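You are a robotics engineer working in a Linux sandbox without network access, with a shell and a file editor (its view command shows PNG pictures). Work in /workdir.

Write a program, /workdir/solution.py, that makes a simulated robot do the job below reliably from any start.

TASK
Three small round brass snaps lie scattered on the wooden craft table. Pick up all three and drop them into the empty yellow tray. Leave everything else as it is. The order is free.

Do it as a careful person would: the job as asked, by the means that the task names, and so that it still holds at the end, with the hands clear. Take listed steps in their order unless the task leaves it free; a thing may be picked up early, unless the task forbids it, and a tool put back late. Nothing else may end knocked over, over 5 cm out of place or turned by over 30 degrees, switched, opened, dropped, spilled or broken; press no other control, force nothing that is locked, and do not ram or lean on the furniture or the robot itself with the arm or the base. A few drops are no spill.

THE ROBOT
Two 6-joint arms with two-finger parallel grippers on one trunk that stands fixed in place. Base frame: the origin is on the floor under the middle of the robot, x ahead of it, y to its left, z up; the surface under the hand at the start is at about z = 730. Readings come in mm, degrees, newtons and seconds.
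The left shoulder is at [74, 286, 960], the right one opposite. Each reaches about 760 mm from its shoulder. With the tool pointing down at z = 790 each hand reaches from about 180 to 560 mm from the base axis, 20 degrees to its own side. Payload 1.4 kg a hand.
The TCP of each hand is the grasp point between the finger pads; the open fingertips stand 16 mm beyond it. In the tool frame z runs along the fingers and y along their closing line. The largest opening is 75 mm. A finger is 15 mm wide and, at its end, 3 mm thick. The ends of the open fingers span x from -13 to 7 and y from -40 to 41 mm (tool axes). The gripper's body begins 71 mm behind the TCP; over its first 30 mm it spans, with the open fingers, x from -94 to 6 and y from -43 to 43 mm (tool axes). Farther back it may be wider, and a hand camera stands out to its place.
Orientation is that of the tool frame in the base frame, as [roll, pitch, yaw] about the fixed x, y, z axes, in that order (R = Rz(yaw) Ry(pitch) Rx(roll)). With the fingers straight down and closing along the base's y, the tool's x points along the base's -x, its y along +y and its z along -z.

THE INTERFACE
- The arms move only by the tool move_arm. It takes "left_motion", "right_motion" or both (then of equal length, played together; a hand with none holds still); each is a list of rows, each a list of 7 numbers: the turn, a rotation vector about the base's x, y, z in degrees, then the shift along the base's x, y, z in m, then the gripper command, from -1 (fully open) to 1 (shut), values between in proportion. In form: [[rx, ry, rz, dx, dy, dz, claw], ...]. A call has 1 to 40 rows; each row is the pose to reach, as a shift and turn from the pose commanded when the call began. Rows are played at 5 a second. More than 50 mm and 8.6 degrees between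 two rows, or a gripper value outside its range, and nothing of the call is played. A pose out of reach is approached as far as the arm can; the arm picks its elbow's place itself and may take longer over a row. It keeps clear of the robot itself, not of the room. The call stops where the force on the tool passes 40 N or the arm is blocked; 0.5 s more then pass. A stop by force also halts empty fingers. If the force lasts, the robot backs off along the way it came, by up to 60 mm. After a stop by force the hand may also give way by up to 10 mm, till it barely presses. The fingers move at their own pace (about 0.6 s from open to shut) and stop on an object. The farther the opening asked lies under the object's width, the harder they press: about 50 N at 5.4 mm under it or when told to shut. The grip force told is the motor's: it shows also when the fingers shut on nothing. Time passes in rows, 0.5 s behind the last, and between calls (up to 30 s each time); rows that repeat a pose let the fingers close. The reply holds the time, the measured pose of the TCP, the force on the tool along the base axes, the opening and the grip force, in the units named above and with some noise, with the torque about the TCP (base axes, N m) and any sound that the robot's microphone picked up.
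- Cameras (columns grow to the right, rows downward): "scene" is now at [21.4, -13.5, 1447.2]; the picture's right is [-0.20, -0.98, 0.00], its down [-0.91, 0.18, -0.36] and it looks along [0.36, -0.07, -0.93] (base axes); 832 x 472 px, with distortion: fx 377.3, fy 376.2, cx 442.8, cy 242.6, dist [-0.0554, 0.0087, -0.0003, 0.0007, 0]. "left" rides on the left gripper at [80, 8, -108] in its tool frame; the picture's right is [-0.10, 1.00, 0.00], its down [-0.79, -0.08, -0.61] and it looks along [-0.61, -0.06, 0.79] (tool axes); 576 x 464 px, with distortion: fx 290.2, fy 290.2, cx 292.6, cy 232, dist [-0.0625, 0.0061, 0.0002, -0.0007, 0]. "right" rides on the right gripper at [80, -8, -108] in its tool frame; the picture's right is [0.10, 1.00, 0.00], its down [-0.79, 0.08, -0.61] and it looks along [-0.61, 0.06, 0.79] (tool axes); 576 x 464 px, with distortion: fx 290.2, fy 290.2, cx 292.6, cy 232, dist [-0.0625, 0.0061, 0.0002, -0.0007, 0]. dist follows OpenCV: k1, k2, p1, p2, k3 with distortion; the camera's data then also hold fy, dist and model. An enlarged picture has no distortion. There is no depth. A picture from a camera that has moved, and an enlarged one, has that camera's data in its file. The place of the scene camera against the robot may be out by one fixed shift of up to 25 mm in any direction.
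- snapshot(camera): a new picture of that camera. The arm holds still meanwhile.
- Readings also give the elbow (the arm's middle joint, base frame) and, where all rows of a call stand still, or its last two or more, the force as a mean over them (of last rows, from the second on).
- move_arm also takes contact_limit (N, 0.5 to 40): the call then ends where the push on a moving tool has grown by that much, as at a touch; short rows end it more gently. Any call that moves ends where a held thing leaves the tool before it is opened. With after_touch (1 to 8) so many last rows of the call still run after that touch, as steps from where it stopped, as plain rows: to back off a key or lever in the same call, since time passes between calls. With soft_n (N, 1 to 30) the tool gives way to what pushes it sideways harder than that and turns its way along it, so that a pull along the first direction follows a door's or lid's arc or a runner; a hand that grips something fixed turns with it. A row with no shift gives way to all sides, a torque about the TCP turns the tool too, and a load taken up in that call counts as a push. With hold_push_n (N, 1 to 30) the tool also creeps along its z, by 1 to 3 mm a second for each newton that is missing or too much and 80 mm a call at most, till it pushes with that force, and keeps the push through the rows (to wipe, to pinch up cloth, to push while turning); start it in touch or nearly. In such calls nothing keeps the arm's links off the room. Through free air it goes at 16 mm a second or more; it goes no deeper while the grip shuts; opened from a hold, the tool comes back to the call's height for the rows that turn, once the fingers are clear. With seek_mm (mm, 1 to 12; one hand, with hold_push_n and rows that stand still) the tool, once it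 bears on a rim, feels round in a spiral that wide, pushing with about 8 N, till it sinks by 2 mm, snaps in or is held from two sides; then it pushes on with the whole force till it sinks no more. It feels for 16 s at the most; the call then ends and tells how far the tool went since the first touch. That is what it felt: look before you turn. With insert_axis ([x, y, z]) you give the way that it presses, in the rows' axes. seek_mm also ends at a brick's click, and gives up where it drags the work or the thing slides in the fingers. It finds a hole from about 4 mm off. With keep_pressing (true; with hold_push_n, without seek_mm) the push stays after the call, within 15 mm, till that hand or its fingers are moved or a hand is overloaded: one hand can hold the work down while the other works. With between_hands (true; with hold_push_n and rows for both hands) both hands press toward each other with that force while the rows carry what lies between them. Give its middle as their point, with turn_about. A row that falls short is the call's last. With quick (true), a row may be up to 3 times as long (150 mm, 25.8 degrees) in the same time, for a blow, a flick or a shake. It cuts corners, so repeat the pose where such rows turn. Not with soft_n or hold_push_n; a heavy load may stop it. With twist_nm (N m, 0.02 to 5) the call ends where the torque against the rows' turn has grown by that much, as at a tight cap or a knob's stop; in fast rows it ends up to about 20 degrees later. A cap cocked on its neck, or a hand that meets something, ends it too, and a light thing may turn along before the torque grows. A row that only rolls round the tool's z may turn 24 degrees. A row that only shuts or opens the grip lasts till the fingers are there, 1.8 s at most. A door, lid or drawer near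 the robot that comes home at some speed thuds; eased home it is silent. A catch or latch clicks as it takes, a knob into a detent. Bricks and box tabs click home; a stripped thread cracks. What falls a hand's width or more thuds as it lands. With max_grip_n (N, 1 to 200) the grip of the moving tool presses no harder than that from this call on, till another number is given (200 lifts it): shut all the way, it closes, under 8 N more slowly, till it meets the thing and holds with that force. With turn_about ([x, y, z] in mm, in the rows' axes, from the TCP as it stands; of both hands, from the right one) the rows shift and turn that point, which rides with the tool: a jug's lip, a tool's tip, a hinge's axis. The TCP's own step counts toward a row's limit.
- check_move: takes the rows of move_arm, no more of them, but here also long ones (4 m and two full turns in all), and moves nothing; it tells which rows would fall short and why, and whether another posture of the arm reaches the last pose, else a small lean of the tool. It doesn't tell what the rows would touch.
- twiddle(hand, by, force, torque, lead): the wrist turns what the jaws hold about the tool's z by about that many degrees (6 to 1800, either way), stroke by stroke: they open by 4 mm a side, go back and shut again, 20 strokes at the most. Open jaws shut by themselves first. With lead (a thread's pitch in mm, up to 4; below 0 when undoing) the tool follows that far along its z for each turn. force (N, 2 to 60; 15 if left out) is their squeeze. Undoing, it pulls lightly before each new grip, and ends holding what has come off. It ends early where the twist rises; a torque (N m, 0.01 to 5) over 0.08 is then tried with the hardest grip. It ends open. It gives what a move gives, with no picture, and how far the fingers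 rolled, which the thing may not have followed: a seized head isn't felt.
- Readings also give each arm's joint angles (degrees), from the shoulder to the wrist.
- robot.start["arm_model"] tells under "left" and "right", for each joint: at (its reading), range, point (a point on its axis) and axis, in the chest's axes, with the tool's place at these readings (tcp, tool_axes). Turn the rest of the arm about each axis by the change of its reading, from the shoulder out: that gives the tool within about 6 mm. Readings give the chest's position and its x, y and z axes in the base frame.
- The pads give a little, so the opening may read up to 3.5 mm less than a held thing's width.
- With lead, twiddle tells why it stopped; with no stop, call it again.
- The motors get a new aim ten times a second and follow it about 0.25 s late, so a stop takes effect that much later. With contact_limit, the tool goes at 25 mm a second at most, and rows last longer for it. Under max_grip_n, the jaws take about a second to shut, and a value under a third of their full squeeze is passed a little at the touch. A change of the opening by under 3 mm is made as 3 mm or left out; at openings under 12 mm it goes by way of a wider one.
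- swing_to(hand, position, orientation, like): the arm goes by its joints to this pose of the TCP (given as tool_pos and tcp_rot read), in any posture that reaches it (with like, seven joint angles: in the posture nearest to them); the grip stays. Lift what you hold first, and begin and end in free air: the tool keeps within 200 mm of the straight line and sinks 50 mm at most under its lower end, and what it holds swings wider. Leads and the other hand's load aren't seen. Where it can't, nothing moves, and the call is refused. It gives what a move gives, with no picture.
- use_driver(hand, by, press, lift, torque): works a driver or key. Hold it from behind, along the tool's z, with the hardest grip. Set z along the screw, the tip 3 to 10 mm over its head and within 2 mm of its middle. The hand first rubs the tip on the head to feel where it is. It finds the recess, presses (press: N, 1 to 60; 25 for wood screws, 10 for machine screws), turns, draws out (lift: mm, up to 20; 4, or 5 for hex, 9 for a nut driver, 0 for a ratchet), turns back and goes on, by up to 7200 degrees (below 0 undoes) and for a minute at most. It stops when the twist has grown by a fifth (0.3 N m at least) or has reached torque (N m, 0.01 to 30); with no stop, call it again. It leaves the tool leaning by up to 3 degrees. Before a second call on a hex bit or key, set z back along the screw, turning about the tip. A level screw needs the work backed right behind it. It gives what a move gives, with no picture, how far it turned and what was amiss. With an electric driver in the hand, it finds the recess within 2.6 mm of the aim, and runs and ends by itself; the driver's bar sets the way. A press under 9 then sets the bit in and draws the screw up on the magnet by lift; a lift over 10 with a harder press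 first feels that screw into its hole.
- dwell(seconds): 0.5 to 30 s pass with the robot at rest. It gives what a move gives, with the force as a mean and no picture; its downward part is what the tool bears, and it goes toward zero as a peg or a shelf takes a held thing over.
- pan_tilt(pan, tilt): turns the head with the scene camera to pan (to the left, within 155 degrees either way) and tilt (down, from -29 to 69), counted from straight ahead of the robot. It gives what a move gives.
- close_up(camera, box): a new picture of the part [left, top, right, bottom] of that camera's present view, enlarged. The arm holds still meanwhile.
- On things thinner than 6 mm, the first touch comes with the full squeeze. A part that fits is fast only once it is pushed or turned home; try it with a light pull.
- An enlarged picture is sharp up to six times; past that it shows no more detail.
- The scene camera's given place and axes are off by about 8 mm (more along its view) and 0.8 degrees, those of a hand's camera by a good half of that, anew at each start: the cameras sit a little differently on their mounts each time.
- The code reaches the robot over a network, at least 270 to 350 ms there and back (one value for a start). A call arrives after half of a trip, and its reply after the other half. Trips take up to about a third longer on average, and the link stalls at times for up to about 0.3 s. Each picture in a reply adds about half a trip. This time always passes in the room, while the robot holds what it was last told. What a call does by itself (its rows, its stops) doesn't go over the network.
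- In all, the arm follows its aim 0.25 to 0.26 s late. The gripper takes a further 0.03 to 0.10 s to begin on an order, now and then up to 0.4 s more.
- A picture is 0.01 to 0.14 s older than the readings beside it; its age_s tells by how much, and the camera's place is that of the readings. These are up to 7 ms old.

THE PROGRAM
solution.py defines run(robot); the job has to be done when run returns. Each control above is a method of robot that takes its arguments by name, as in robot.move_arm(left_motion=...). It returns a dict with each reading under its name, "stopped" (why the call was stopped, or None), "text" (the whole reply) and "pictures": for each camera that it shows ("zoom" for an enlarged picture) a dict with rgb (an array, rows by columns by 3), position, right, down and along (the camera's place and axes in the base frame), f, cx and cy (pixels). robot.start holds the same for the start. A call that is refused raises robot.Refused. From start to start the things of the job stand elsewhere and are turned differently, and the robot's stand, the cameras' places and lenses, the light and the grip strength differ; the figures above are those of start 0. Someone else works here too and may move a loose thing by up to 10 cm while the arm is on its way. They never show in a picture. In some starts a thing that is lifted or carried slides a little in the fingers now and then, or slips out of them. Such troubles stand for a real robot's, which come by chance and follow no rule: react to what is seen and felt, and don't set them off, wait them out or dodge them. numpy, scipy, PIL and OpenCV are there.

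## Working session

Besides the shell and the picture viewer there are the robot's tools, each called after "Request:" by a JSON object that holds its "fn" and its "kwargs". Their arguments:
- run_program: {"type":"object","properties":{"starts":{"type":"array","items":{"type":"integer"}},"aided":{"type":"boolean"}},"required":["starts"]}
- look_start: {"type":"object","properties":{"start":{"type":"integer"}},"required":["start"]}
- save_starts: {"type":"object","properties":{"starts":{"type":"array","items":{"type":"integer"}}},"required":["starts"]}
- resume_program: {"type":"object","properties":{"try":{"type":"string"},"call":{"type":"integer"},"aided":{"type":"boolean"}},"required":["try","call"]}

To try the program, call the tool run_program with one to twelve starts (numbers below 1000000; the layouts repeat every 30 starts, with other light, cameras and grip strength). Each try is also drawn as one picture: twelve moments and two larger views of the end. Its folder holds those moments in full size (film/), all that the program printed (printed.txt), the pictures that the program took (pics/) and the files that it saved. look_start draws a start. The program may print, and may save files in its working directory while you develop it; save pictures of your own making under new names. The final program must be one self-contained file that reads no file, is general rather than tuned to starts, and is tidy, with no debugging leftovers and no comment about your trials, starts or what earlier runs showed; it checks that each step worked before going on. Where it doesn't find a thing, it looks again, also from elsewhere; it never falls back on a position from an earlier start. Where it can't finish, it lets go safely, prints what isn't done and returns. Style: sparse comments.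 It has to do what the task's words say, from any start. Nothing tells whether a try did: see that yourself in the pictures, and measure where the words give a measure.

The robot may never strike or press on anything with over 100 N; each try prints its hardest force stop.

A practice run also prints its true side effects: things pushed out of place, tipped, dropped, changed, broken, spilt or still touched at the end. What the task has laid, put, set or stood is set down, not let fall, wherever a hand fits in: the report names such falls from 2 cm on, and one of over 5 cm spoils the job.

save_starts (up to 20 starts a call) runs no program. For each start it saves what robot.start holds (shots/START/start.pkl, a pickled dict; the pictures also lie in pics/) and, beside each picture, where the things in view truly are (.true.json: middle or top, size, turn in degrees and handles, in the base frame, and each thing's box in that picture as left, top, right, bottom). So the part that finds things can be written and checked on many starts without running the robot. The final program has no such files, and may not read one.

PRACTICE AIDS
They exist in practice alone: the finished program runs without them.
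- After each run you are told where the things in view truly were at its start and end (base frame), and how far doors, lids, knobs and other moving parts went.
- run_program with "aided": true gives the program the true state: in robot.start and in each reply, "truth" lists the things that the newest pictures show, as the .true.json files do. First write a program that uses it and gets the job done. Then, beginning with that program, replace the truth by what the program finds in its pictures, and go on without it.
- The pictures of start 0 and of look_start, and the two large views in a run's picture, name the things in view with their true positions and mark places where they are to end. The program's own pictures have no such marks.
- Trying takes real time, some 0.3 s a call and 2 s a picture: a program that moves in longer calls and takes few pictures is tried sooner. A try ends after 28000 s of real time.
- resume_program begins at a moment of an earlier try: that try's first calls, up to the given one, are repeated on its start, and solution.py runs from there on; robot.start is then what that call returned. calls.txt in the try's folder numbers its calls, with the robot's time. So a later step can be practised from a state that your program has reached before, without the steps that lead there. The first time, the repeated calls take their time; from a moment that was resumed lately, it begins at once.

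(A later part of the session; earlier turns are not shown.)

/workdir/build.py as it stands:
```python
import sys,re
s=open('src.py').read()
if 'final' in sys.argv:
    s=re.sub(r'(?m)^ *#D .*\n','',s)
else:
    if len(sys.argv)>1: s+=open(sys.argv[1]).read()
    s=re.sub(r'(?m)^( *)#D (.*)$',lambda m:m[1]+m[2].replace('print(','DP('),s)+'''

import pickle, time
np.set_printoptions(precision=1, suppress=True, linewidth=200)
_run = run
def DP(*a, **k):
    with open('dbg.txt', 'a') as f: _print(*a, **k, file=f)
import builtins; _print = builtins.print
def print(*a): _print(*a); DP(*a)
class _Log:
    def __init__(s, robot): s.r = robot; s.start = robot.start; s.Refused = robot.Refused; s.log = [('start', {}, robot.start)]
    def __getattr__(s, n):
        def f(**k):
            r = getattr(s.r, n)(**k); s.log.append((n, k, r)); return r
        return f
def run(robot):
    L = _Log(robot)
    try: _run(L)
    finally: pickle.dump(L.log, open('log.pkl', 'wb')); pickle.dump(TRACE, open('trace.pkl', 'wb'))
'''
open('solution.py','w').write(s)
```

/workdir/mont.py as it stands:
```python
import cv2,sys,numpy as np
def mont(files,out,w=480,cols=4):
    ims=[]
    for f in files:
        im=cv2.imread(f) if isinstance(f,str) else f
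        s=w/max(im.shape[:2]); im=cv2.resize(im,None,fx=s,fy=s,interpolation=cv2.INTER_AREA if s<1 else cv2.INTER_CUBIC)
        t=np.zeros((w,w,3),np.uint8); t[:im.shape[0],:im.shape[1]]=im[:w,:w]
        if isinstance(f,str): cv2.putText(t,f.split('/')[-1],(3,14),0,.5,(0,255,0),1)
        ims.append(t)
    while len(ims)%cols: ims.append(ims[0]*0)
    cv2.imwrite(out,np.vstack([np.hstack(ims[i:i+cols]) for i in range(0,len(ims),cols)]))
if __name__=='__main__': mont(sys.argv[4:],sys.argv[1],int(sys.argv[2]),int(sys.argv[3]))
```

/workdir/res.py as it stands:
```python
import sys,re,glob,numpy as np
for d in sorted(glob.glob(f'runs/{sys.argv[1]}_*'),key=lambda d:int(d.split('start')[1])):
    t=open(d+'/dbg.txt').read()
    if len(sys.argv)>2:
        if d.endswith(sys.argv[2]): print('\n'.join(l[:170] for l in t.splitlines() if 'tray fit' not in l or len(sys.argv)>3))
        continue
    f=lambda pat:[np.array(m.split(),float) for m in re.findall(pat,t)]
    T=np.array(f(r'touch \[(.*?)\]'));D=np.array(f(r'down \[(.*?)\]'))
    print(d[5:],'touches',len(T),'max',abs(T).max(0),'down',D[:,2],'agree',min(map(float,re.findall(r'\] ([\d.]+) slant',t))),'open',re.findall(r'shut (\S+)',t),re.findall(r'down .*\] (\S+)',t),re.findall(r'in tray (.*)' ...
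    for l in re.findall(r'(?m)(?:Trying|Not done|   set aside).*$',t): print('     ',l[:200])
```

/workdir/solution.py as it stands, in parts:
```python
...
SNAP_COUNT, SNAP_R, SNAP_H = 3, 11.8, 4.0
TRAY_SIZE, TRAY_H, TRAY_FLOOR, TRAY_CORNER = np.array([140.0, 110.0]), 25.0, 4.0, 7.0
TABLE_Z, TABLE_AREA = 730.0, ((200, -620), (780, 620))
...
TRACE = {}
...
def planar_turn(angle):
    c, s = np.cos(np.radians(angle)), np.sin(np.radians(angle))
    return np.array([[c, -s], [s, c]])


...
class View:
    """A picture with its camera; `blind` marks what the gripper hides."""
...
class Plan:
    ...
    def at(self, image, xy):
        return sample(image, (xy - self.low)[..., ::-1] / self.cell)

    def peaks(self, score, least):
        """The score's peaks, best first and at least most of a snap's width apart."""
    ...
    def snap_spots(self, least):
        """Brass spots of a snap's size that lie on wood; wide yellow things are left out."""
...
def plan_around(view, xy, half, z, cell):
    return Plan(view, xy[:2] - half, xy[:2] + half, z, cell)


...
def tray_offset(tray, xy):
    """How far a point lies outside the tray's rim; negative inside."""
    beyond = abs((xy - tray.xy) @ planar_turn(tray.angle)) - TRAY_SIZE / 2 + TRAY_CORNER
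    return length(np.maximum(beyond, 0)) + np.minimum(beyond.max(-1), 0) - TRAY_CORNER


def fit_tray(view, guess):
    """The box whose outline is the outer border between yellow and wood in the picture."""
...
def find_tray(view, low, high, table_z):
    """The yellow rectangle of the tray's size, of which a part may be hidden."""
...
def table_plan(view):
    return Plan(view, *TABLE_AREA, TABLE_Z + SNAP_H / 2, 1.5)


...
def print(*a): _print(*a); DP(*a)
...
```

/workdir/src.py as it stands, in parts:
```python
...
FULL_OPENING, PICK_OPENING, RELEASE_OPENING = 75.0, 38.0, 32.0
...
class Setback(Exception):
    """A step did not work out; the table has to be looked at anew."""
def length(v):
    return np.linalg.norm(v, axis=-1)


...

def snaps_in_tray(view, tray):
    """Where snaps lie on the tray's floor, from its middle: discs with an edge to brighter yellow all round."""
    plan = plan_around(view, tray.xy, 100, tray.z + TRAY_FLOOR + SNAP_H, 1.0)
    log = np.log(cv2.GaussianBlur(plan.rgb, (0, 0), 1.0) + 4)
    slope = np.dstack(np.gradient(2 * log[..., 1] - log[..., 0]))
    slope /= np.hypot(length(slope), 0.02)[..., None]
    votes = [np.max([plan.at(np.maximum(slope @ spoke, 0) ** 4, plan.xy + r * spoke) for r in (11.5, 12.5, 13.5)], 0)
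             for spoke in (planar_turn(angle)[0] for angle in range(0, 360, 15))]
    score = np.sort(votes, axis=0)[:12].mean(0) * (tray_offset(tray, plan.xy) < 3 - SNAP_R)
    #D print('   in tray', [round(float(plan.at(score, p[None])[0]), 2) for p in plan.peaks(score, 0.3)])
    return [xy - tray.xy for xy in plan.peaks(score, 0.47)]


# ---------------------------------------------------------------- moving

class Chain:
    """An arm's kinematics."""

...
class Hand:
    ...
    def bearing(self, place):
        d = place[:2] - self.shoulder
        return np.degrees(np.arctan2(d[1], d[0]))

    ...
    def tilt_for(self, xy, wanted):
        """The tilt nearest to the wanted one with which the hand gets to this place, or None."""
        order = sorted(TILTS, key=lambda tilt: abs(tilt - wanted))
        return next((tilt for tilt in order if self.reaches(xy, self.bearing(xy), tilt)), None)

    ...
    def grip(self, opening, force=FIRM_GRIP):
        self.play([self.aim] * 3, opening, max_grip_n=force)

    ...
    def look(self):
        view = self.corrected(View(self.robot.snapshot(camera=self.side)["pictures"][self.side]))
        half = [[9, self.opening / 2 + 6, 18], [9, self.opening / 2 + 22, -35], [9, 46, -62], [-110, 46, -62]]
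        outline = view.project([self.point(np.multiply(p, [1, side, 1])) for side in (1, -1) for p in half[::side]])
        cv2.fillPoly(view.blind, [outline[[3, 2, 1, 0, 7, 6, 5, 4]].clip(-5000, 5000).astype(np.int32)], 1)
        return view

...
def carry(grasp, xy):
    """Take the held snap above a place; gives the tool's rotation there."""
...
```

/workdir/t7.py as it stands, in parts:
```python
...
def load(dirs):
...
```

```bash
cd /workdir; python3 res.py 012; python3 res.py 012 start13 | grep -v sight | cut -c1-150
```

```text
012_start13 touches 3 max [0.9 0.7 0.6] down [3.4 6.8 7.3] agree 1.0 open ['21.5', '21.2', '21.2'] ['21.5', '21.2', '21.2'] [0.56, 0.54, 0.49, 0.38] looks 0 cal 4 ['0 15', '-80 25']
012_start14 touches 3 max [0.7 0.9 0.8] down [7.  5.6 8. ] agree 1.0 open ['21.2', '22.6', '22.4'] ['22.2', '22.6', '22.4'] [0.94, 0.94, 0.93] looks 0 cal 4 []
012_start15 touches 3 max [1.1 1.5 1.3] down [5.3 4.3 4.9] agree 1.0 open ['21.3', '21.1', '21.1'] ['21.3', '21.1', '21.1'] [0.92, 0.91, 0.89] looks 0 cal 4 []
012_start16 touches 3 max [0.8 1.2 0.7] down [7.2 7.7 7.6] agree 0.93 open ['21.2', '21.2', '21.2'] ['21.2', '21.2', '21.2'] [0.93, 0.93, 0.93, 0.32] looks 0 cal 4 ['0 25', '0 25']
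012_start17 touches 3 max [1.7 1.1 1.3] down [5.9 6.8 6.7] agree 0.98 open ['22.0', '21.2', '22.6'] ['22.0', '21.2', '22.6'] [0.89, 0.88, 0.81] looks 0 cal 4 []
012_start18 touches 3 max [0.7 0.7 1.3] down [7.2 8.  6.8] agree 0.97 open ['22.1', '21.4', '21.4'] ['22.1', '21.4', '21.1'] [0.84, 0.82, 0.66, 0.41] looks 0 cal 4 ['0 20', '10 25']
      Trying again: the snap has gone from under the hand
012_start19 touches 3 max [0.3 0.8 1.4] down [6.1 7.9 5.3] agree 0.98 open ['22.0', '21.2', '21.4'] ['22.0', '21.2', '21.2'] [0.91, 0.88, 0.79] looks 0 cal 5 []
      Trying again: the snap has gone from under the hand
012_start20 touches 3 max [0.9 0.5 1.8] down [7.9 7.  7.9] agree 0.95 open ['22.6', '22.2', '21.1'] ['22.6', '22.2', '21.1'] [0.87, 0.6, 0.59, 0.53] looks 0 cal 4 ['0 15', '0 25']
      Trying again: the snap has gone from under the hand
012_start22 touches 3 max [0.5 0.7 0.8] down [7.2 7.2 6.9] agree 0.96 open ['22.8', '22.8', '22.8'] ['22.8', '22.8', '22.8'] [0.88, 0.87, 0.76] looks 0 cal 4 []
012_start23 touches 3 max [1.2 0.6 1.7] down [7.2 8.1 7.6] agree 0.97 open ['22.7', '22.4', '22.7'] ['22.7', '22.4', '22.7'] [0.81, 0.74, 0.67] looks 0 cal 4 ['0 20']
012_start24 touches 3 max [2.4 0.6 1.3] down [7.2 8.3 4.9] agree 0.98 open ['21.2', '22.4', '21.2'] ['21.2', '22.4', '21.2'] [0.96, 0.88, 0.84] looks 0 cal 4 ['0 25']
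012_start25 touches 3 max [1.4 0.5 1.3] down [6.5 7.7 8.1] agree 0.96 open ['21.3', '22.0', '21.3'] ['21.3', '22.0', '21.3'] [0.93, 0.92, 0.92] looks 0 cal 4 ['0 15']
      Trying again: the snap has gone from under the hand
   in tray [0.49]
survey 0 [[411.5, -158.0], [458.0, 158.5], [518.0, -138.5]] 1
   shift right [-0.9 -2.2 -3. ]
   shift right [-0.8 -2.1 -2.9]
grasp right [ 411.5 -158. ] 0 10 -> [ 422.5 -157. ] 0 10
   touch [-0.  -0.7  0.4] [-0.8, 0.1, 3.4]
   soft 21.8 shut 21.5 21.5 [0.2 0.7] 0.5
   over tray [456.   34.6 773.4] [464.7  37.7] 729.5
   over tray [463.3  36.9 768.5] [466.9  36. ] 729.5
   down [-0.   0.5  3.4] 21.5
   in tray [0.49, 0.49]
survey 0 [[459.5, 160.0], [518.0, -138.5]] 2
grasp right [ 518.  -138.5] 0 10 -> [ 534.  -140.5] 0 15
   touch [-0.9  0.3  0.6] [-3.9, -1.5, 3.0]
   soft 21.8 shut 21.2 20.5 [-0.8  0.8] 0.7
   over tray [457.4  34.2 773.6] [509.8  62.6] 730.0
   over tray [510.2  62.  771.1] [512.9  59.9] 730.0
   down [-0.5  1.2  6.8] 21.2
   in tray [0.49, 0.45, 0.45]
survey 0 [[458.0, 158.5]] 1
   shift left [ 0.4  6.9 -0.8]
   shift left [ 0.3  7.1 -0.6]
grasp left [458.  158.5] -20 15 -> [464.  168.5] -80 25
   touch [ 0.6 -0.6  0.2] [-2.6, -0.6, 3.6]
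   soft 21.8 shut 21.2 20.7 [ 0.1 -0.6] 0.3
   over tray [453.   63.2 773.2] [511.4  55.9] 729.4
   over tray [510.8  54.5 771.7] [516.   61.8] 729.4
   over tray [515.4  60.7 771.9] [514.9  64. ] 729.4
   down [-0.9 -1.   7.3] 21.2
   in tray [0.56, 0.54, 0.49, 0.38]
survey 0 [] 3
Done: the snaps are in the tray.
```

```bash
cd /workdir && python3 t11.py 008 009 011 012 >/dev/null; cat > t12.py <<'E'
import pickle,numpy as np,cv2,sys
from solution import *
from mont import mont
D=pickle.load(open('trays.pkl','rb'))
last={}
for n,z,t in D: last[n]=(z,t)
ims=[]
for n in ['012_start13','012_start20','011_start6','012_start18','011_start12','009_start3','012_start23','011_start10']:
    z,t=last[n];p=plan_around(z,t.xy,85,t.z+8,0.45);ims.append(p.rgb[::-1,::-1,::-1].astype(np.uint8))
mont(ims,'pics/m.png',378,4)
E
python3 t12.py
```

```text
(no output)
```

View /workdir/pics/m.png

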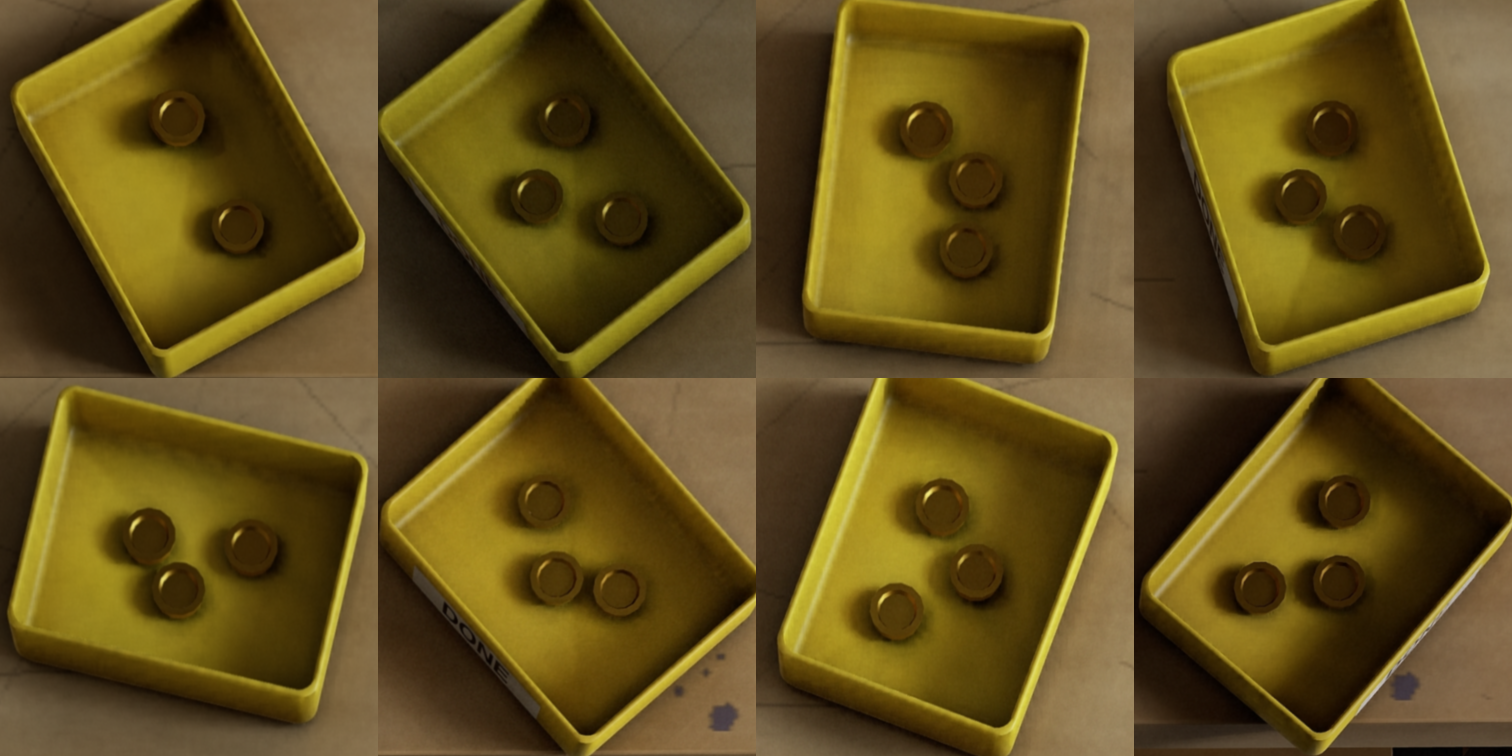

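```bash
cd /workdir && cat > t13.py <<'E'
import pickle,numpy as np,cv2,sys,glob,os
import solution as S
from solution import *
from builtins import print
S.DP=lambda *a,**k:None
if len(sys.argv)>1:
    D=[]
    for d in sorted(sum([glob.glob(f'runs/{a}_*') for a in sys.argv[1:]],[])):
        L=pickle.load(open(d+'/log.pkl','rb'))
        for i,(n,k,r) in enumerate(L):
            if n=='snapshot' and k['camera']=='scene': v=View(r['pictures']['scene']);first=True
            if n=='close_up' and k['camera']=='scene' and first:
                first=False
                z=View(r['pictures']['zoom']);t=find_tray(v,*TABLE_AREA,730.);t=fit_tray(z,t) or t
                n_in=3-len([xy for xy in table_plan(v).snap_spots(.6) if xy[0]<700 and tray_offset(t,xy)>5])
                z.rgb=z.rgb.astype(np.uint8)
                D.append((d[5:],z,t,n_in))
    pickle.dump(D,open('trays.pkl','wb'))
D=pickle.load(open('trays.pkl','rb'))
for d in D: d[1].rgb=d[1].rgb.astype(np.float32)
def make(cell,sig,eps,radii,keep,off=8,chan=None,pw=1):
    def sc(view,tray):
        plan = plan_around(view, tray.xy, 90, tray.z + TRAY_FLOOR + SNAP_H, cell)
        log = np.log(cv2.GaussianBlur(plan.rgb, (0, 0), sig/cell) + off)
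        ch = log[...,:2] @ np.array(chan).T
        gx,gy=np.gradient(ch,cell,axis=(0,1))
        total=(gx**2+gy**2).sum(-1)
        votes=[]
        for spoke in (planar_turn(a)[0] for a in range(0,360,15)):
            rad=((gx*spoke[0]+gy*spoke[1])**2).sum(-1)
            sh=lambda im,r:np.roll(im,(-int(round(r*spoke[0]/cell)),-int(round(r*spoke[1]/cell))),(0,1))
            votes.append(np.prod([sum(sh(rad,r) for r in rr)/(sum(sh(total,r) for r in rr)+len(rr)*eps**2) for rr in radii],0)**(pw/len(radii)))
        return plan,(np.sort(votes,axis=0)[:keep].mean(0)*(tray_offset(tray, plan.xy) < -SNAP_R+3)).astype(np.float32)
    return sc
def ev(sc):
    tr,fa=[],[]
    for n,z,t,k in D:
        plan,score=sc(z,t)
        v=[float(plan.at(score,p[None])[0]) for p in plan.peaks(score,.02)]+[0]*4
        if n=='012_start13' and k==3:k=2
        tr+=[(round(x,2),n) for x in v[:k]];fa.append((round(v[k],2),n))
    return sorted(tr)[:3],np.median([x for x,_ in tr]),sorted(fa)[-3:]
if __name__=='__main__':
    from multiprocessing import Pool
    I=[[1,0],[0,1]];C=[[1,0],[-2,3]]
    V=[(1.,.7,.03,[(11,12,13)],12,8,I),(1.,.7,.03,[(7,8,9,10,11,12,13)],12,8,I),(1.,.7,.03,[(7,8,9,10,11,12,13)],12,8,C),(1.,.7,.03,[(7,8,9),(11,12,13)],12,8,C),(1.,.7,.06,[(7,8,9,10,11,12,13)],16,8,C,2),(1.,.7,.015,[(7,8,9,10,11,12,13)],16,8,C,3),(1.,.7,.03,[(11,12,13)],16,8,C,3)]
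    def f(v): return ev(make(*v))
    with Pool(8) as p:
        for v,r in zip(V,p.map(f,V)): print(v,'\n   ',r)
E
nproc; time python3 t13.py 008 009 011 012
```

```text
2
(1.0, 0.7, 0.03, [(11, 12, 13)], 12, 8, [[1, 0], [0, 1]]) 
    ([(0.69, '012_start13'), (0.73, '011_start6'), (0.73, '012_start20')], np.float64(0.85), [(0.6, '012_start13'), (0.6, '012_start20'), (0.62, '012_start13')])
(1.0, 0.7, 0.03, [(7, 8, 9, 10, 11, 12, 13)], 12, 8, [[1, 0], [0, 1]]) 
    ([(0.62, '012_start13'), (0.63, '012_start20'), (0.64, '012_start20')], np.float64(0.77), [(0.59, '012_start13'), (0.6, '012_start13'), (0.6, '012_start13')])
(1.0, 0.7, 0.03, [(7, 8, 9, 10, 11, 12, 13)], 12, 8, [[1, 0], [-2, 3]]) 
    ([(0.64, '012_start20'), (0.66, '012_start20'), (0.67, '012_start13')], np.float64(0.81), [(0.62, '012_start13'), (0.62, '012_start20'), (0.62, '012_start20')])
(1.0, 0.7, 0.03, [(7, 8, 9), (11, 12, 13)], 12, 8, [[1, 0], [-2, 3]]) 
    ([(0.62, '012_start24'), (0.63, '008_start11'), (0.63, '008_start11')], np.float64(0.71), [(0.56, '012_start13'), (0.56, '012_start20'), (0.57, '012_start13')])
(1.0, 0.7, 0.06, [(7, 8, 9, 10, 11, 12, 13)], 16, 8, [[1, 0], [-2, 3]], 2) 
    ([(0.41, '012_start20'), (0.42, '012_start20'), (0.45, '012_start13')], np.float64(0.59), [(0.36, '012_start13'), (0.37, '012_start13'), (0.38, '012_start13')])
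(1.0, 0.7, 0.015, [(7, 8, 9, 10, 11, 12, 13)], 16, 8, [[1, 0], [-2, 3]], 3) 
    ([(0.47, '012_start20'), (0.48, '012_start13'), (0.51, '012_start20')], np.float64(0.67), [(0.36, '012_start20'), (0.37, '009_start4'), (0.37, '012_start13')])
(1.0, 0.7, 0.03, [(11, 12, 13)], 16, 8, [[1, 0], [-2, 3]], 3) 
    ([(0.54, '012_start13'), (0.55, '012_start20'), (0.57, '012_start20')], np.float64(0.75), [(0.33, '012_start20'), (0.34, '012_start13'), (0.36, '012_start20')])
real	1m31.351s
user	1m53.260s
sys	0m4.310s
```

```bash
cd /workdir && cat > t14.py <<'E'
import sys;sys.argv=sys.argv[:1]
from t13 import *
def make2(hp,eps,radii,keep,pw,vis,sig=.7,chan=[[1,0],[-2,3]]):
    def sc(view,tray):
        plan = plan_around(view, tray.xy, 90, tray.z + TRAY_FLOOR + SNAP_H, 1.0)
        log = np.log(cv2.GaussianBlur(plan.rgb, (0, 0), sig) + 8)
        ch = log[...,:2] @ np.array(chan,np.float32).T
        if hp: ch=ch-cv2.GaussianBlur(ch,(0,0),hp)
        gx,gy=np.gradient(ch,axis=(0,1))
        total=(gx**2+gy**2).sum(-1)
        votes=[]
        for spoke in (planar_turn(a)[0].astype(np.float32) for a in range(0,360,15)):
            rad=((gx*spoke[0]+gy*spoke[1])**2).sum(-1)
            sh=lambda im,r:np.roll(im,(-int(round(r*spoke[0])),-int(round(r*spoke[1]))),(0,1))
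            votes.append((sum(sh(rad,r) for r in radii)/(sum(sh(total,r) for r in radii)+len(radii)*eps**2))**pw)
        m=tray_offset(tray, plan.xy) < -SNAP_R+3
        if vis:
            up=plan.xy+(view.origin[:2]-plan.xy)*17/(view.origin[2]-738)
            m&=tray_offset(tray,up)<-vis
        return plan,(np.sort(votes,axis=0)[:keep].mean(0)*m).astype(np.float32)
    return sc
V=[(2.5,.02,(11,12,13),12,2,0),(2.5,.01,(11,12,13),12,3,0),(1.5,.01,(11,12,13),12,3,0),(1.5,.01,(7,8,9,10,11,12,13),12,3,0),(0,.015,(11,12,13),12,4,0),(0,.015,(11,12,13),12,4,8),(1.5,.01,(11,12,13),12,3,8),(0,.015,(11,12,13),16,8,0)]
def f(v): return ev(make2(*v))
if __name__=='__main__':
    from multiprocessing import Pool
    cv2.setNumThreads(1)
    with Pool(2) as p:
        for v,r in zip(V,p.map(f,V)): print(v,[a for a,_ in r[0]],r[1],[a for a,_ in r[2]])
E
time python3 t14.py
```

```text
(2.5, 0.02, (11, 12, 13), 12, 2, 0) [0.5, 0.52, 0.53] 0.71 [0.2, 0.2, 0.22]
(2.5, 0.01, (11, 12, 13), 12, 3, 0) [0.53, 0.53, 0.56] 0.7 [0.2, 0.22, 0.22]
(1.5, 0.01, (11, 12, 13), 12, 3, 0) [0.43, 0.44, 0.45] 0.62 [0.18, 0.2, 0.2]
(1.5, 0.01, (7, 8, 9, 10, 11, 12, 13), 12, 3, 0) [0.43, 0.43, 0.44] 0.55 [0.14, 0.14, 0.14]
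(0, 0.015, (11, 12, 13), 12, 4, 0) [0.43, 0.49, 0.52] 0.71 [0.25, 0.26, 0.27]
(0, 0.015, (11, 12, 13), 12, 4, 8) [0.43, 0.49, 0.52] 0.71 [0.25, 0.26, 0.27]
(1.5, 0.01, (11, 12, 13), 12, 3, 8) [0.43, 0.44, 0.45] 0.62 [0.18, 0.2, 0.2]
(0, 0.015, (11, 12, 13), 16, 8, 0) [0.35, 0.37, 0.4] 0.61 [0.18, 0.18, 0.21]
real	0m20.947s
user	0m34.774s
sys	0m3.209s
```

```bash
cd /workdir && python3 - <<'E'
s=open('src.py').read()
a=s.index('def snaps_in_tray'); b=s.index('# ---------------------------------------------------------------- moving')
s=s[:a]+'''def snaps_in_tray(view, tray):
    """Where snaps lie in the tray, from its middle. Their colour is too like its own, so their round edges count."""
    plan = plan_around(view, tray.xy, 90, tray.z + TRAY_FLOOR + SNAP_H, 1.0)
    log = np.log(cv2.GaussianBlur(plan.rgb, (0, 0), 0.7) + 8)
    layers = np.dstack([log[..., 0], 3 * log[..., 1] - 2 * log[..., 0]])
    slopes = np.stack(np.gradient(layers - cv2.GaussianBlur(layers, (0, 0), 2.5), axis=(0, 1)), axis=-1)
    votes = []
    for spoke in (planar_turn(angle)[0] for angle in range(0, 360, 15)):
        energy = np.dstack([((slopes @ spoke) ** 2).sum(-1), (slopes ** 2).sum((-1, -2)) + 0.015 ** 2])
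        along = sum(np.roll(energy, -np.rint(r * spoke).astype(int), axis=(0, 1)) for r in range(8, 14))
        votes.append((along[..., 0] / along[..., 1]) ** 3)
    score = np.sort(votes, axis=0)[:len(votes) // 2].mean(0) * (tray_offset(tray, plan.xy) < 3 - SNAP_R)
    #D print('   in tray', [round(float(plan.at(score, p[None])[0]), 2) for p in plan.peaks(score, 0.15)]); TRACE['in'] = plan, score
    return [xy - tray.xy for xy in plan.peaks(score, 0.3)]


'''+s[b:]
open('src.py','w').write(s)
E
python3 build.py; cat > t15.py <<'E'
import sys;sys.argv=sys.argv[:1]
from t13 import *
def sc(z,t): snaps_in_tray(z,t); return TRACE['in']
print(ev(sc),len(D))
E
time python3 t15.py
```

```text
([(0.48, '012_start25'), (0.49, '011_start8'), (0.5, '012_start24')], np.float64(0.61), [(0.12, '011_start10'), (0.12, '012_start13'), (0.13, '012_start20')]) 117
real	0m19.635s
user	0m18.504s
sys	0m1.261s
```

```bash
cd /workdir && cat > exp3.py <<'E'


_deliver = deliver
STATE = {'n': 0}
def deliver(grasp, survey):
    STATE['n'] += 1
    hand = grasp.hand
    if STATE['n'] == 1:
        rng = STATE['rng'] = np.random.default_rng(int(abs(survey.tray.xy[0]) * 1000))
    rng = STATE['rng']
    if STATE['n'] in (1, 3):
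        xy = survey.tray.xy - 25 * planar_turn(hand.bearing(survey.tray.xy))[:, 0]
        carry(grasp, xy)
        view = hand.look()
        tray = fit_tray(view, find_tray(view, xy - 240, xy + 240, hand.table_z))
        for _ in range(50):
            a = rng.uniform(-100, 100)
            gap = rng.uniform(2, 12)
            ray = tray.xy + np.arange(0, 150, .5)[:, None] * planar_turn(a)[:, 0]
            xy = ray[np.argmin(abs(tray_offset(tray, ray) - SNAP_R - gap))]
            if hand.tilt_for(xy, 10) and xy[0] < 590 and all(length(xy - o) > 45 for o in survey.snaps if length(o - grasp.xy) > 40): break
        carry(grasp, xy)
        hand.grip(RELEASE_OPENING)
        raise Setback(f"TEST dropped at {xy} direction {a:.0f} gap {gap:.0f}")
    if STATE['n'] == 5:
        carry(grasp, survey.tray.xy)
        raise Setback("TEST set aside")
    return _deliver(grasp, survey)
E
python3 build.py exp3.py
```

```text
(no output)
```

Request:
{"fn": "run_program", "kwargs": {"starts": [13,20,26,27]}}

```text
start 13: the program crashed; ended at 511 s after 300 calls; force stops 0; side effects: none; picture: runs/013_start13/film.png
truly, at the start (base frame, mm): brass snap middle [470.0, 166.0, 732.0], turned 57.0 degrees; badge tray middle [481.0, 52.0, 742.0], turned 29.0 degrees; brass snap middle [532.0, -142.0, 732.0], turned -36.0 degrees; brass snap middle [422.0, -162.0, 732.0], turned 84.0 degrees; thread cone middle [730.0, 600.0, 762.0], turned 0.0 degrees
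truly, at the end (base frame, mm): brass snap middle [466.0, 42.0, 736.0], turned -25.0 degrees; badge tray middle [477.0, 65.0, 742.0], turned 31.0 degrees; brass snap middle [453.0, 72.0, 736.0], turned -10.0 degrees; brass snap middle [480.0, 53.0, 738.0], turned 66.0 degrees
Trying again: TEST dropped at [515.7  -3.2] direction -62 gap 6
Trying again: the hand does not settle over the tray
Trying again: the place is out of the right arm's reach
Trying again: TEST dropped at [521.6  -8.9] direction -62 gap 3
Trying again: the snap is not where it was seen
Trying again: the thing under the hand does not look like a snap
Trying again: the snap is not where it was seen
Trying again: the thing under the hand does not look like a snap
Trying again: the fingers shut without the snap
Trying again: the thing under the hand does not look like a snap
Trying again: the thing under the hand does not look like a snap
Trying again: the snap is not where it was seen
Trying again: TEST set aside
Trying again: the place is out of the right arm's reach
Done: the snaps are in the tray.
Traceback (most recent call last):
  File "solution.py", line 894, in run
    finally: pickle.dump(L.log, open('log.pkl', 'wb')); pickle.dump(TRACE, open('trace.pkl', 'wb'))
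                                                        ~~~~~~~~~~~^^^^^^^^^^^^^^^^^^^^^^^^^^^^^^^^
_pickle.PicklingError: Can't pickle <class '<run_path>.Plan'>: import of module '<run_path>' failed

start 20: the program crashed; ended at 575 s after 351 calls; force stops 0; side effects: none; picture: runs/013_start20/film.png
truly, at the start (base frame, mm): brass snap middle [567.0, 236.0, 732.0], turned 74.0 degrees; badge tray middle [452.0, 108.0, 742.0], turned -142.0 degrees; brass snap middle [436.0, -175.0, 732.0], turned -121.0 degrees; brass snap middle [491.0, -104.0, 732.0], turned -108.0 degrees; pin back middle [675.0, -165.0, 736.0], turned 0.0 degrees; pin back middle [676.0, -234.0, 736.0], turned 0.0 degrees; pin back tray middle [710.0, -200.0, 740.0], turned -90.0 degrees; plotter pen middle [700.0, 0.0, 763.0], turned 0.0 degrees; leather tag middle [681.0, -350.0, 731.0], turned 0.0 degrees; pen cup middle [700.0, 0.0, 745.0], turned 0.0 degrees; pin back middle [746.0, -166.0, 736.0], turned 0.0 degrees
truly, at the end (base frame, mm): brass snap middle [422.0, 116.0, 736.0], turned 39.0 degrees; badge tray middle [452.0, 108.0, 742.0], turned -142.0 degrees; brass snap middle [502.0, 60.0, 732.0], turned -107.0 degrees; brass snap middle [441.0, 69.0, 736.0], turned -87.0 degrees; thread cone middle [680.0, 600.0, 762.0], turned 0.0 degrees; leather tag middle [681.0, -460.0, 731.0], turned 8.0 degrees; full bobbin middle [695.0, 468.0, 740.0], turned 0.0 degrees; leather tag middle [681.0, -405.0, 731.0], turned 4.0 degrees; empty bobbin middle [695.0, 420.0, 740.0], turned 0.0 degrees; label roll middle [690.0, -630.0, 758.0], turned 0.0 degrees; empty bobbin middle [696.0, 373.0, 740.0], turned 0.0 degrees; leather tag middle [681.0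, -350.0, 731.0], turned 0.0 degrees
Trying again: TEST dropped at [511.7  57.3] direction -41 gap 6
Trying again: the left arm was stopped: stopped in row 10 (left hand): the held thing left the tool; the commanded pose is now the measured one
Trying again: the snap is not where it was seen
Trying again: the snap is not where it was seen
Trying again: the snap is not where it was seen
Trying again: the snap is not where it was seen
Trying again: the snap is not where it was seen
Trying again: the snap is not where it was seen
Trying again: the snap is not where it was seen
Trying again: the snap is not where it was seen
Trying again: the snap is not where it was seen
Trying again: the snap is not where it was seen
Trying again: the snap is not where it was seen
Trying again: the snap is not where it was seen
Trying again: the thing under the hand does not look like a snap
Not done: only 2 of the 3 snaps are seen in the tray.
Traceback (most recent call last):
  File "solution.py", line 894, in run
    finally: pickle.dump(L.log, open('log.pkl', 'wb')); pickle.dump(TRACE, open('trace.pkl', 'wb'))
                                                        ~~~~~~~~~~~^^^^^^^^^^^^^^^^^^^^^^^^^^^^^^^^
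_pickle.PicklingError: Can't pickle <class '<run_path>.Plan'>: import of module '<run_path>' failed

start 26: the program crashed; ended at 655 s after 371 calls; force stops 0; side effects: button on the floor; button was dropped, not set down; picture: runs/013_start26/film.png
truly, at the start (base frame, mm): brass snap middle [436.0, 211.0, 732.0], turned -151.0 degrees; badge tray middle [401.0, 26.0, 742.0], turned 102.0 degrees; brass snap middle [474.0, -115.0, 732.0], turned 18.0 degrees; brass snap middle [513.0, -302.0, 732.0], turned -103.0 degrees; badge shell middle [676.0, 166.0, 736.0], turned 0.0 degrees; badge shell middle [675.0, 235.0, 736.0], turned 0.0 degrees; pin back middle [675.0, -165.0, 736.0], turned 0.0 degrees; pin back middle [676.0, -234.0, 736.0], turned 0.0 degrees; plotter pen middle [700.0, 0.0, 763.0], turned 0.0 degrees; shell tray middle [710.0, 200.0, 740.0], turned -90.0 degrees; pen cup middle [700.0, 0.0, 745.0], turned 0.0 degrees; pin back tray middle [710.0, -200.0, 740.0], turned -90.0 degrees; leather tag middle [681.0, -350.0, 731.0], turned 0.0 degrees; badge shell middle [745.0, 164.0, 736.0], turned 0.0 degrees; badge shell middle [746.0, 234.0, 736.0], turned 0.0 degrees; empty bobbin middle [696.0, 373.0, 740.0], turned 0.0 degrees
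truly, at the end (base frame, mm): brass snap middle [411.0, 50.0, 736.0], turned -14.0 degrees; badge tray middle [401.0, 26.0, 742.0], turned 102.0 degrees; brass snap middle [272.0, 4.0, 2.0], turned -16.0 degrees; brass snap middle [420.0, 4.0, 736.0], turned -64.0 degrees; leather tag middle [681.0, -460.0, 731.0], turned 8.0 degrees; thread cone middle [680.0, 600.0, 762.0], turned 0.0 degrees; leather tag middle [681.0, -405.0, 731.0], turned 4.0 degrees; full bobbin middle [695.0, 468.0, 740.0], turned 0.0 degrees; empty bobbin middle [695.0, 420.0, 740.0], turned 0.0 degrees; label roll middle [690.0, -630.0, 758.0], turned 0.0 degrees; leather tag middle [681.0, -350.0, 731.0], turned 0.0 degrees; empty bobbin middle [696.0, 373.0, 740.0], turned 0.0 degrees
Trying again: TEST dropped at [478.2   4.4] direction -13 gap 5
Trying again: TEST dropped at [449.7 -51.6] direction -59 gap 9
Trying again: TEST set aside
Trying again: the snap is not where it was seen
Trying again: the snap is not where it was seen
Trying again: the snap is not where it was seen
Trying again: the snap is not where it was seen
Trying again: the snap is not where it was seen
Trying again: the snap is not where it was seen
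Trying again: the snap is not where it was seen
Trying again: the snap is not where it was seen
Trying again: the snap is not where it was seen
Trying again: the snap is not where it was seen
Trying again: the snap is not where it was seen
Not done: only 2 of the 3 snaps are seen in the tray.
Traceback (most recent call last):
  File "solution.py", line 894, in run
    finally: pickle.dump(L.log, open('log.pkl', 'wb')); pickle.dump(TRACE, open('trace.pkl', 'wb'))
                                                        ~~~~~~~~~~~^^^^^^^^^^^^^^^^^^^^^^^^^^^^^^^^
_pickle.PicklingError: Can't pickle <class '<run_path>.Plan'>: import of module '<run_path>' failed

start 27: the program crashed; ended at 421 s after 258 calls; force stops 0; side effects: button was dropped, not set down; picture: runs/013_start27/film.png
truly, at the start (base frame, mm): brass snap middle [466.0, 177.0, 732.0], turned 77.0 degrees; badge tray middle [419.0, -48.0, 742.0], turned 69.0 degrees; brass snap middle [539.0, -56.0, 732.0], turned -3.0 degrees; brass snap middle [380.0, -241.0, 732.0], turned -24.0 degrees; pin back middle [626.0, -184.0, 736.0], turned 0.0 degrees; pin back middle [625.0, -115.0, 736.0], turned 0.0 degrees; leather tag middle [631.0, -300.0, 731.0], turned 0.0 degrees; plotter pen middle [650.0, 50.0, 763.0], turned 0.0 degrees; leather tag middle [631.0, -355.0, 731.0], turned 4.0 degrees; pin back tray middle [660.0, -150.0, 740.0], turned -90.0 degrees; badge shell middle [626.0, 216.0, 736.0], turned 0.0 degrees; pen cup middle [650.0, 50.0, 745.0], turned 0.0 degrees; leather tag middle [631.0, -410.0, 731.0], turned 8.0 degrees; pin back middle [695.0, -186.0, 736.0], turned 0.0 degrees; badge shell middle [625.0, 285.0, 736.0], turned 0.0 degrees; pin back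 middle [696.0, -116.0, 736.0], turned 0.0 degrees
truly, at the end (base frame, mm): brass snap middle [423.0, -78.0, 736.0], turned 48.0 degrees; badge tray middle [419.0, -48.0, 742.0], turned 69.0 degrees; brass snap middle [444.0, -33.0, 736.0], turned 72.0 degrees; empty bobbin middle [645.0, 470.0, 740.0], turned 0.0 degrees; full bobbin middle [645.0, 518.0, 740.0], turned 0.0 degrees; empty bobbin middle [646.0, 423.0, 740.0], turned 0.0 degrees; thread cone middle [630.0, 650.0, 762.0], turned 0.0 degrees; bobbin tray middle [670.0, 470.0, 737.0], turned -90.0 degrees; badge shell middle [625.0, 285.0, 736.0], turned 0.0 degrees; full bobbin middle [696.0, 469.0, 740.0], turned 0.0 degrees; full bobbin middle [697.0, 518.0, 740.0], turned 0.0 degrees; empty bobbin middle [695.0, 421.0, 740.0], turned 0.0 degrees; leather tag middle [631.0, -410.0, 731.0], turned 8.0 degrees; leather tag middle [631.0, -355.0, 731.0], turned 4.0 degrees
truly, parts that move: badge press ram slides from 0 (shut) to 36 (open) mm: -0 at the start, -0 to -0 on the way, -0 at the end; badge press die table slides from 0 (shut) to 100 (open) mm: 0 at the start, 0 to 0 on the way, 0 at the end
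Trying again: TEST dropped at [457.6  31.9] direction 64 gap 4
Trying again: TEST dropped at [480.1 -99.6] direction -43 gap 6
Trying again: the snap is not where it was seen
Trying again: the snap is not where it was seen
Trying again: the snap is not where it was seen
Trying again: the snap is not where it was seen
Trying again: TEST set aside
Trying again: the fingers met something on the way down
Not done: only 2 of the 3 snaps are seen in the tray.
Traceback (most recent call last):
  File "solution.py", line 894, in run
    finally: pickle.dump(L.log, open('log.pkl', 'wb')); pickle.dump(TRACE, open('trace.pkl', 'wb'))
                                                        ~~~~~~~~~~~^^^^^^^^^^^^^^^^^^^^^^^^^^^^^^^^
_pickle.PicklingError: Can't pickle <class '<run_path>.Plan'>: import of module '<run_path>' failed
```

```bash
cd /workdir && sed -i "s/; TRACE\['in'\] = plan, score//" src.py; for s in 13 20; do echo == $s; python3 res.py 013 start$s | grep -v -e 'in tray' -e shift -e soft | cut -c1-140 | head -62; done; grep -h -e aside runs/013*/dbg.txt
```

```text
== 13
survey 0 [[411.5, -158.0], [458.0, 158.5], [518.0, -138.5]] 0
grasp right [ 411.5 -158. ] 0 10 -> [ 421.5 -157. ] 0 10
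   sight 65.0 [ 423.8 -157.6  733.6] 1.0 slant [-0.9  0.6]
   sight 40.0 [ 423.1 -158.1  733.2] 1.0 slant [-1.1  0.7]
   sight 20.0 [ 423.1 -158.4  733.3] 1.0 slant [-1.3  0. ]
   touch [-0.7 -0.3  0.4] [-2.0, -0.2, 3.8]
Trying again: TEST dropped at [515.7  -3.2] direction -62 gap 6
survey 0 [[459.5, 160.0], [518.0, -138.5]] 0
grasp right [ 518.  -138.5] 0 10 -> [ 534.  -140.5] 0 15
   sight 65.0 [ 535. -141.  735.] 1.0 slant [-1.4  0.5]
   sight 40.0 [ 534.  -140.9  734.4] 1.0 slant [-1.2  0.4]
   sight 20.0 [ 533.8 -140.3  733.9] 1.0 slant [-1.2  1. ]
   touch [0.4 0.5 0.6] [-3.7, -1.0, 4.0]
   over tray [458.3  32.5 774.3] [453.3  65.8] 729.8
   over tray [452.9  64.4 770.2] [465.3  37.9] 729.8
   over tray [465.1  36.7 770.6] [466.5  26.8] 729.8
   over tray [467.6  27.4 775.9] [453.5  67. ] 729.8
   over tray [451.8  66.3 769.1] [465.5  37.7] 729.8
Trying again: the hand does not settle over the tray
   set aside at [447.5 235. ]
Trying again: the place is out of the right arm's reach
survey 0 [[458.0, 158.5]] 1
grasp left [458.  158.5] -20 15 -> [465.  169.5] -50 40
   sight 65.0 [471.3 165.8 731.4] 0.94 slant [2.3 0. ]
   sight 40.0 [472.6 168.3 731.8] 0.74 slant [ 2.  -0.1]
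   sight 20.0 [472.3 169.2 732. ] 0.64 slant [ 1.8 -0.3]
   touch [ 0.1 -1.9 -0. ] [-1.6, 0.7, 3.4]
Trying again: TEST dropped at [521.6  -8.9] direction -62 gap 3
survey 0 [[518.0, -35.0]] 1
grasp right [518. -35.] 70 40 -> [533. -28.] 40 25
   sight 65.0 [531.8 -28.3 736.3] 1.0 slant [-1.2  1.6]
   sight 40.0 [531.  -28.4 736.7] 1.0 slant [-1.4  1.7]
   sight 20.0 [531.  -28.4 736.5] 0.98 slant [-1.2  1.6]
   touch [-0.6  0.2  0.4] [1.2, -0.4, 3.1]
   over tray [457.   32.3 773.5] [465.2  23.8] 732.5
   over tray [463.8  23.8 774.3] [456.1  65.2] 732.5
   over tray [456.6  66.2 774.8] [465.2  37.9] 732.5
   over tray [465.   37.6 773.2] [466.8  34.3] 732.5
   down [0.8 0.7 7.6] 21.2
survey 0 [] 2
survey 1 [[329.0, 244.0]] 2
grasp left [329. 244.] 50 35 Trying again: the snap is not where it was seen
survey 0 [] 2
survey 1 [[504.5, -15.5]] 2
grasp right [504.5 -15.5] 70 40 -> [455.5 -13.5] 60 40
   sight 65.0 [453.2 -14.2 736.5] 0.0 slant [-1.2  1.6]
   sight 65.0 [453.2 -14.2 736.5] 0.0 slant [-1.2  1.6]
   sight 65.0 [453.2 -14.2 736.5] 0.0 slant [-1.2  1.6]
   sight 65.0 [453.2 -14.2 736.5] 0.0 slant [-1.2  1.6]
   sight 65.0 [452.5 -14.2 736.5] 0.0 slant [-1.2  1.6]
Trying again: the thing under the hand does not look like a snap
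survey 0 [] 2
survey 1 [] 2
survey 2 [[509.0, -11.0], [306.5, 52.0]] 2
grasp right [306.5  52. ] -20 30 Trying again: the snap is not where it was seen
survey 0 [] 2
survey 1 [] 2
survey 2 [[509.0, -11.0]] 2
grasp right [509. -11.] 70 40 -> [456. -13.] 60 40
   sight 65.0 [453.  -13.8 736.5] 0.0 slant [-1.2  1.6]
   sight 65.0 [453.  -14.5 736.5] 0.0 slant [-1.2  1.6]
   sight 65.0 [453.8 -14.5 736.5] 0.0 slant [-1.2  1.6]
== 20
survey 0 [[429.5, -174.5], [483.5, -105.5], [557.0, 227.5]] 0
grasp right [ 429.5 -174.5] 0 10 -> [ 428.5 -179.5] 0 10
   sight 65.0 [ 432.7 -179.5  730.2] 0.97 slant [-0.4 -3.9]
   sight 40.0 [ 436.8 -178.1  731.3] 1.0 slant [-0.3 -3.7]
   sight 20.0 [ 437.2 -177.4  731.4] 1.0 slant [-0.4 -4.1]
   touch [0.5 0.5 1.1] [-1.4, -0.7, 4.0]
Trying again: TEST dropped at [511.7  57.3] direction -41 gap 6
survey 0 [[557.0, 227.5], [483.5, -105.5]] 0
grasp right [ 483.5 -105.5] 0 10 -> [ 493.5 -108.5] 0 10
   sight 65.0 [ 494.  -107.3  732.3] 1.0 slant [-1.  -3.7]
   sight 40.0 [ 493.3 -107.4  732.4] 1.0 slant [-0.6 -3.8]
   sight 20.0 [ 492.3 -105.7  732.7] 1.0 slant [-0.4 -4. ]
   touch [ 0.8 -0.6  0.9] [-0.9, -1.1, 3.7]
   over tray [433.   86.1 783.4] [443.3  80. ] 728.7
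   over tray [441.8  79.3 772.7] [444.4  66.6] 728.7
   over tray [444.   65.8 768.7] [444.5  63.5] 728.7
   down [-0.1  0.5  8.2] 22.6
survey 0 [[557.0, 227.5]] 1
grasp left [557.  227.5] 0 15 -> [562.  236.5] 0 15
   sight 65.0 [565.7 238.6 730. ] 0.99 slant [ 0.4 -2.8]
   sight 40.0 [568.6 238.2 730.6] 1.0 slant [ 0.3 -2.5]
   sight 20.0 [569.3 238.  730. ] 0.97 slant [ 0.2 -2.1]
   touch [ 2.7 -0.3  2.2] [-2.1, -0.9, 3.0]
Trying again: the left arm was stopped: stopped in row 10 (left hand): the held thing left the tool; the commanded pose is now the measured 
survey 0 [] 2
survey 1 [] 2
survey 2 [] 2
survey 3 [] 2
survey 4 [] 2
survey 5 [[297.5, 154.0]] 2
grasp left [297.5 154. ] 50 10 Trying again: the snap is not where it was seen
survey 0 [] 2
survey 1 [] 2
survey 2 [[248.0, -84.5]] 2
grasp left [248.  -84.5] -50 40 Trying again: the snap is not where it was seen
survey 0 [] 2
survey 1 [] 2
survey 2 [] 2
survey 3 [] 2
survey 4 [] 2
survey 5 [] 2
survey 6 [[309.5, 59.5]] 2
grasp left [309.5  59.5] 60 10 Trying again: the snap is not where it was seen
survey 0 [] 2
survey 1 [] 2
survey 2 [[246.5, -87.5]] 2
grasp right [246.5 -87.5] -10 15 Trying again: the snap is not where it was seen
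survey 0 [] 2
survey 1 [] 2
survey 2 [[257.0, -23.0]] 2
grasp left [257. -23.] -30 15 Trying again: the snap is not where it was seen
survey 0 [] 2
survey 1 [] 2
survey 2 [] 2
survey 3 [] 2
survey 4 [] 2
survey 5 [[300.5, 154.0]] 2
grasp left [300.5 154. ] 50 10 Trying again: the snap is not where it was seen
survey 0 [] 2
survey 1 [] 2
survey 2 [[498.5, 53.5]] 2
grasp left [498.5  53.5] -20 15 Trying again: the snap is not where it was seen
   set aside at [447.5 235. ]
Trying again: TEST set aside
   set aside at [452.  212.5]
Trying again: TEST set aside
   set aside at [273.5   7. ]
Trying again: TEST set aside
   set aside at [200.   38.5]
```

```bash
cd /workdir && python3 build.py && cat > t16.py <<'E'
import pickle,numpy as np,cv2,sys
import solution as S
from solution import *
from builtins import print
from mont import mont
S.DP=lambda *a,**k:None
d=sys.argv[1];xy=np.array(eval(sys.argv[2]),float);lo=int(sys.argv[3]);N=int(sys.argv[4])
L=pickle.load(open(f'runs/{d}/log.pkl','rb'));ims=[]
for i,(n,k,r) in enumerate(L):
    if n=='snapshot' and i>=lo and len(ims)<N:
        v=View(r['pictures'][k['camera']]);p=plan_around(v,xy,70,734,1.);
        im=np.hstack([p.rgb[::-1,::-1,::-1],np.dstack([p.wood[::-1,::-1]*120.,p.gold[::-1,::-1]*400,p.gold[::-1,::-1]*400])]).clip(0,255).astype(np.uint8).copy()
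        if not p.seen[70,70]: continue
        lv=[(np.round(q-xy).tolist(),th) for th in (.5,.3,.15) for q in p.snap_spots(th)][:2]
        print(i,k['camera'],lv);cv2.putText(im,str(i),(2,12),0,.45,(0,255,0));ims.append(im)
while len(ims)%5: ims.append(ims[0]*0)
cv2.imwrite('pics/m.png',np.vstack([np.hstack(ims[i:i+5]) for i in range(0,len(ims),5)]))
E
python3 t16.py 013_start20 "(502,60)" 80 25
```

```text
81 scene [([-8.0, -7.0], 0.15)]
84 scene [([-5.0, -10.0], 0.15)]
87 scene [([-5.0, -6.0], 0.15)]
90 scene [([-5.0, -9.0], 0.15)]
96 left []
98 left [([-11.0, 14.0], 0.15)]
101 scene [([-7.0, -8.0], 0.15)]
104 scene [([-5.0, -11.0], 0.15)]
107 scene [([-6.0, -5.0], 0.15)]
113 scene [([-7.0, -9.0], 0.15)]
116 scene []
119 scene [([-5.0, -7.0], 0.15)]
122 scene [([-5.0, -9.0], 0.15)]
128 left []
130 left [([-61.0, -16.0], 0.5), ([-61.0, -16.0], 0.3)]
132 left []
135 scene []
138 scene []
141 scene [([-5.0, -6.0], 0.15)]
144 right [([60.0, 28.0], 0.3), ([60.0, 28.0], 0.15)]
147 scene [([-7.0, -9.0], 0.15)]
150 scene []
153 scene [([-6.0, -5.0], 0.15)]
159 scene []
162 scene []
```

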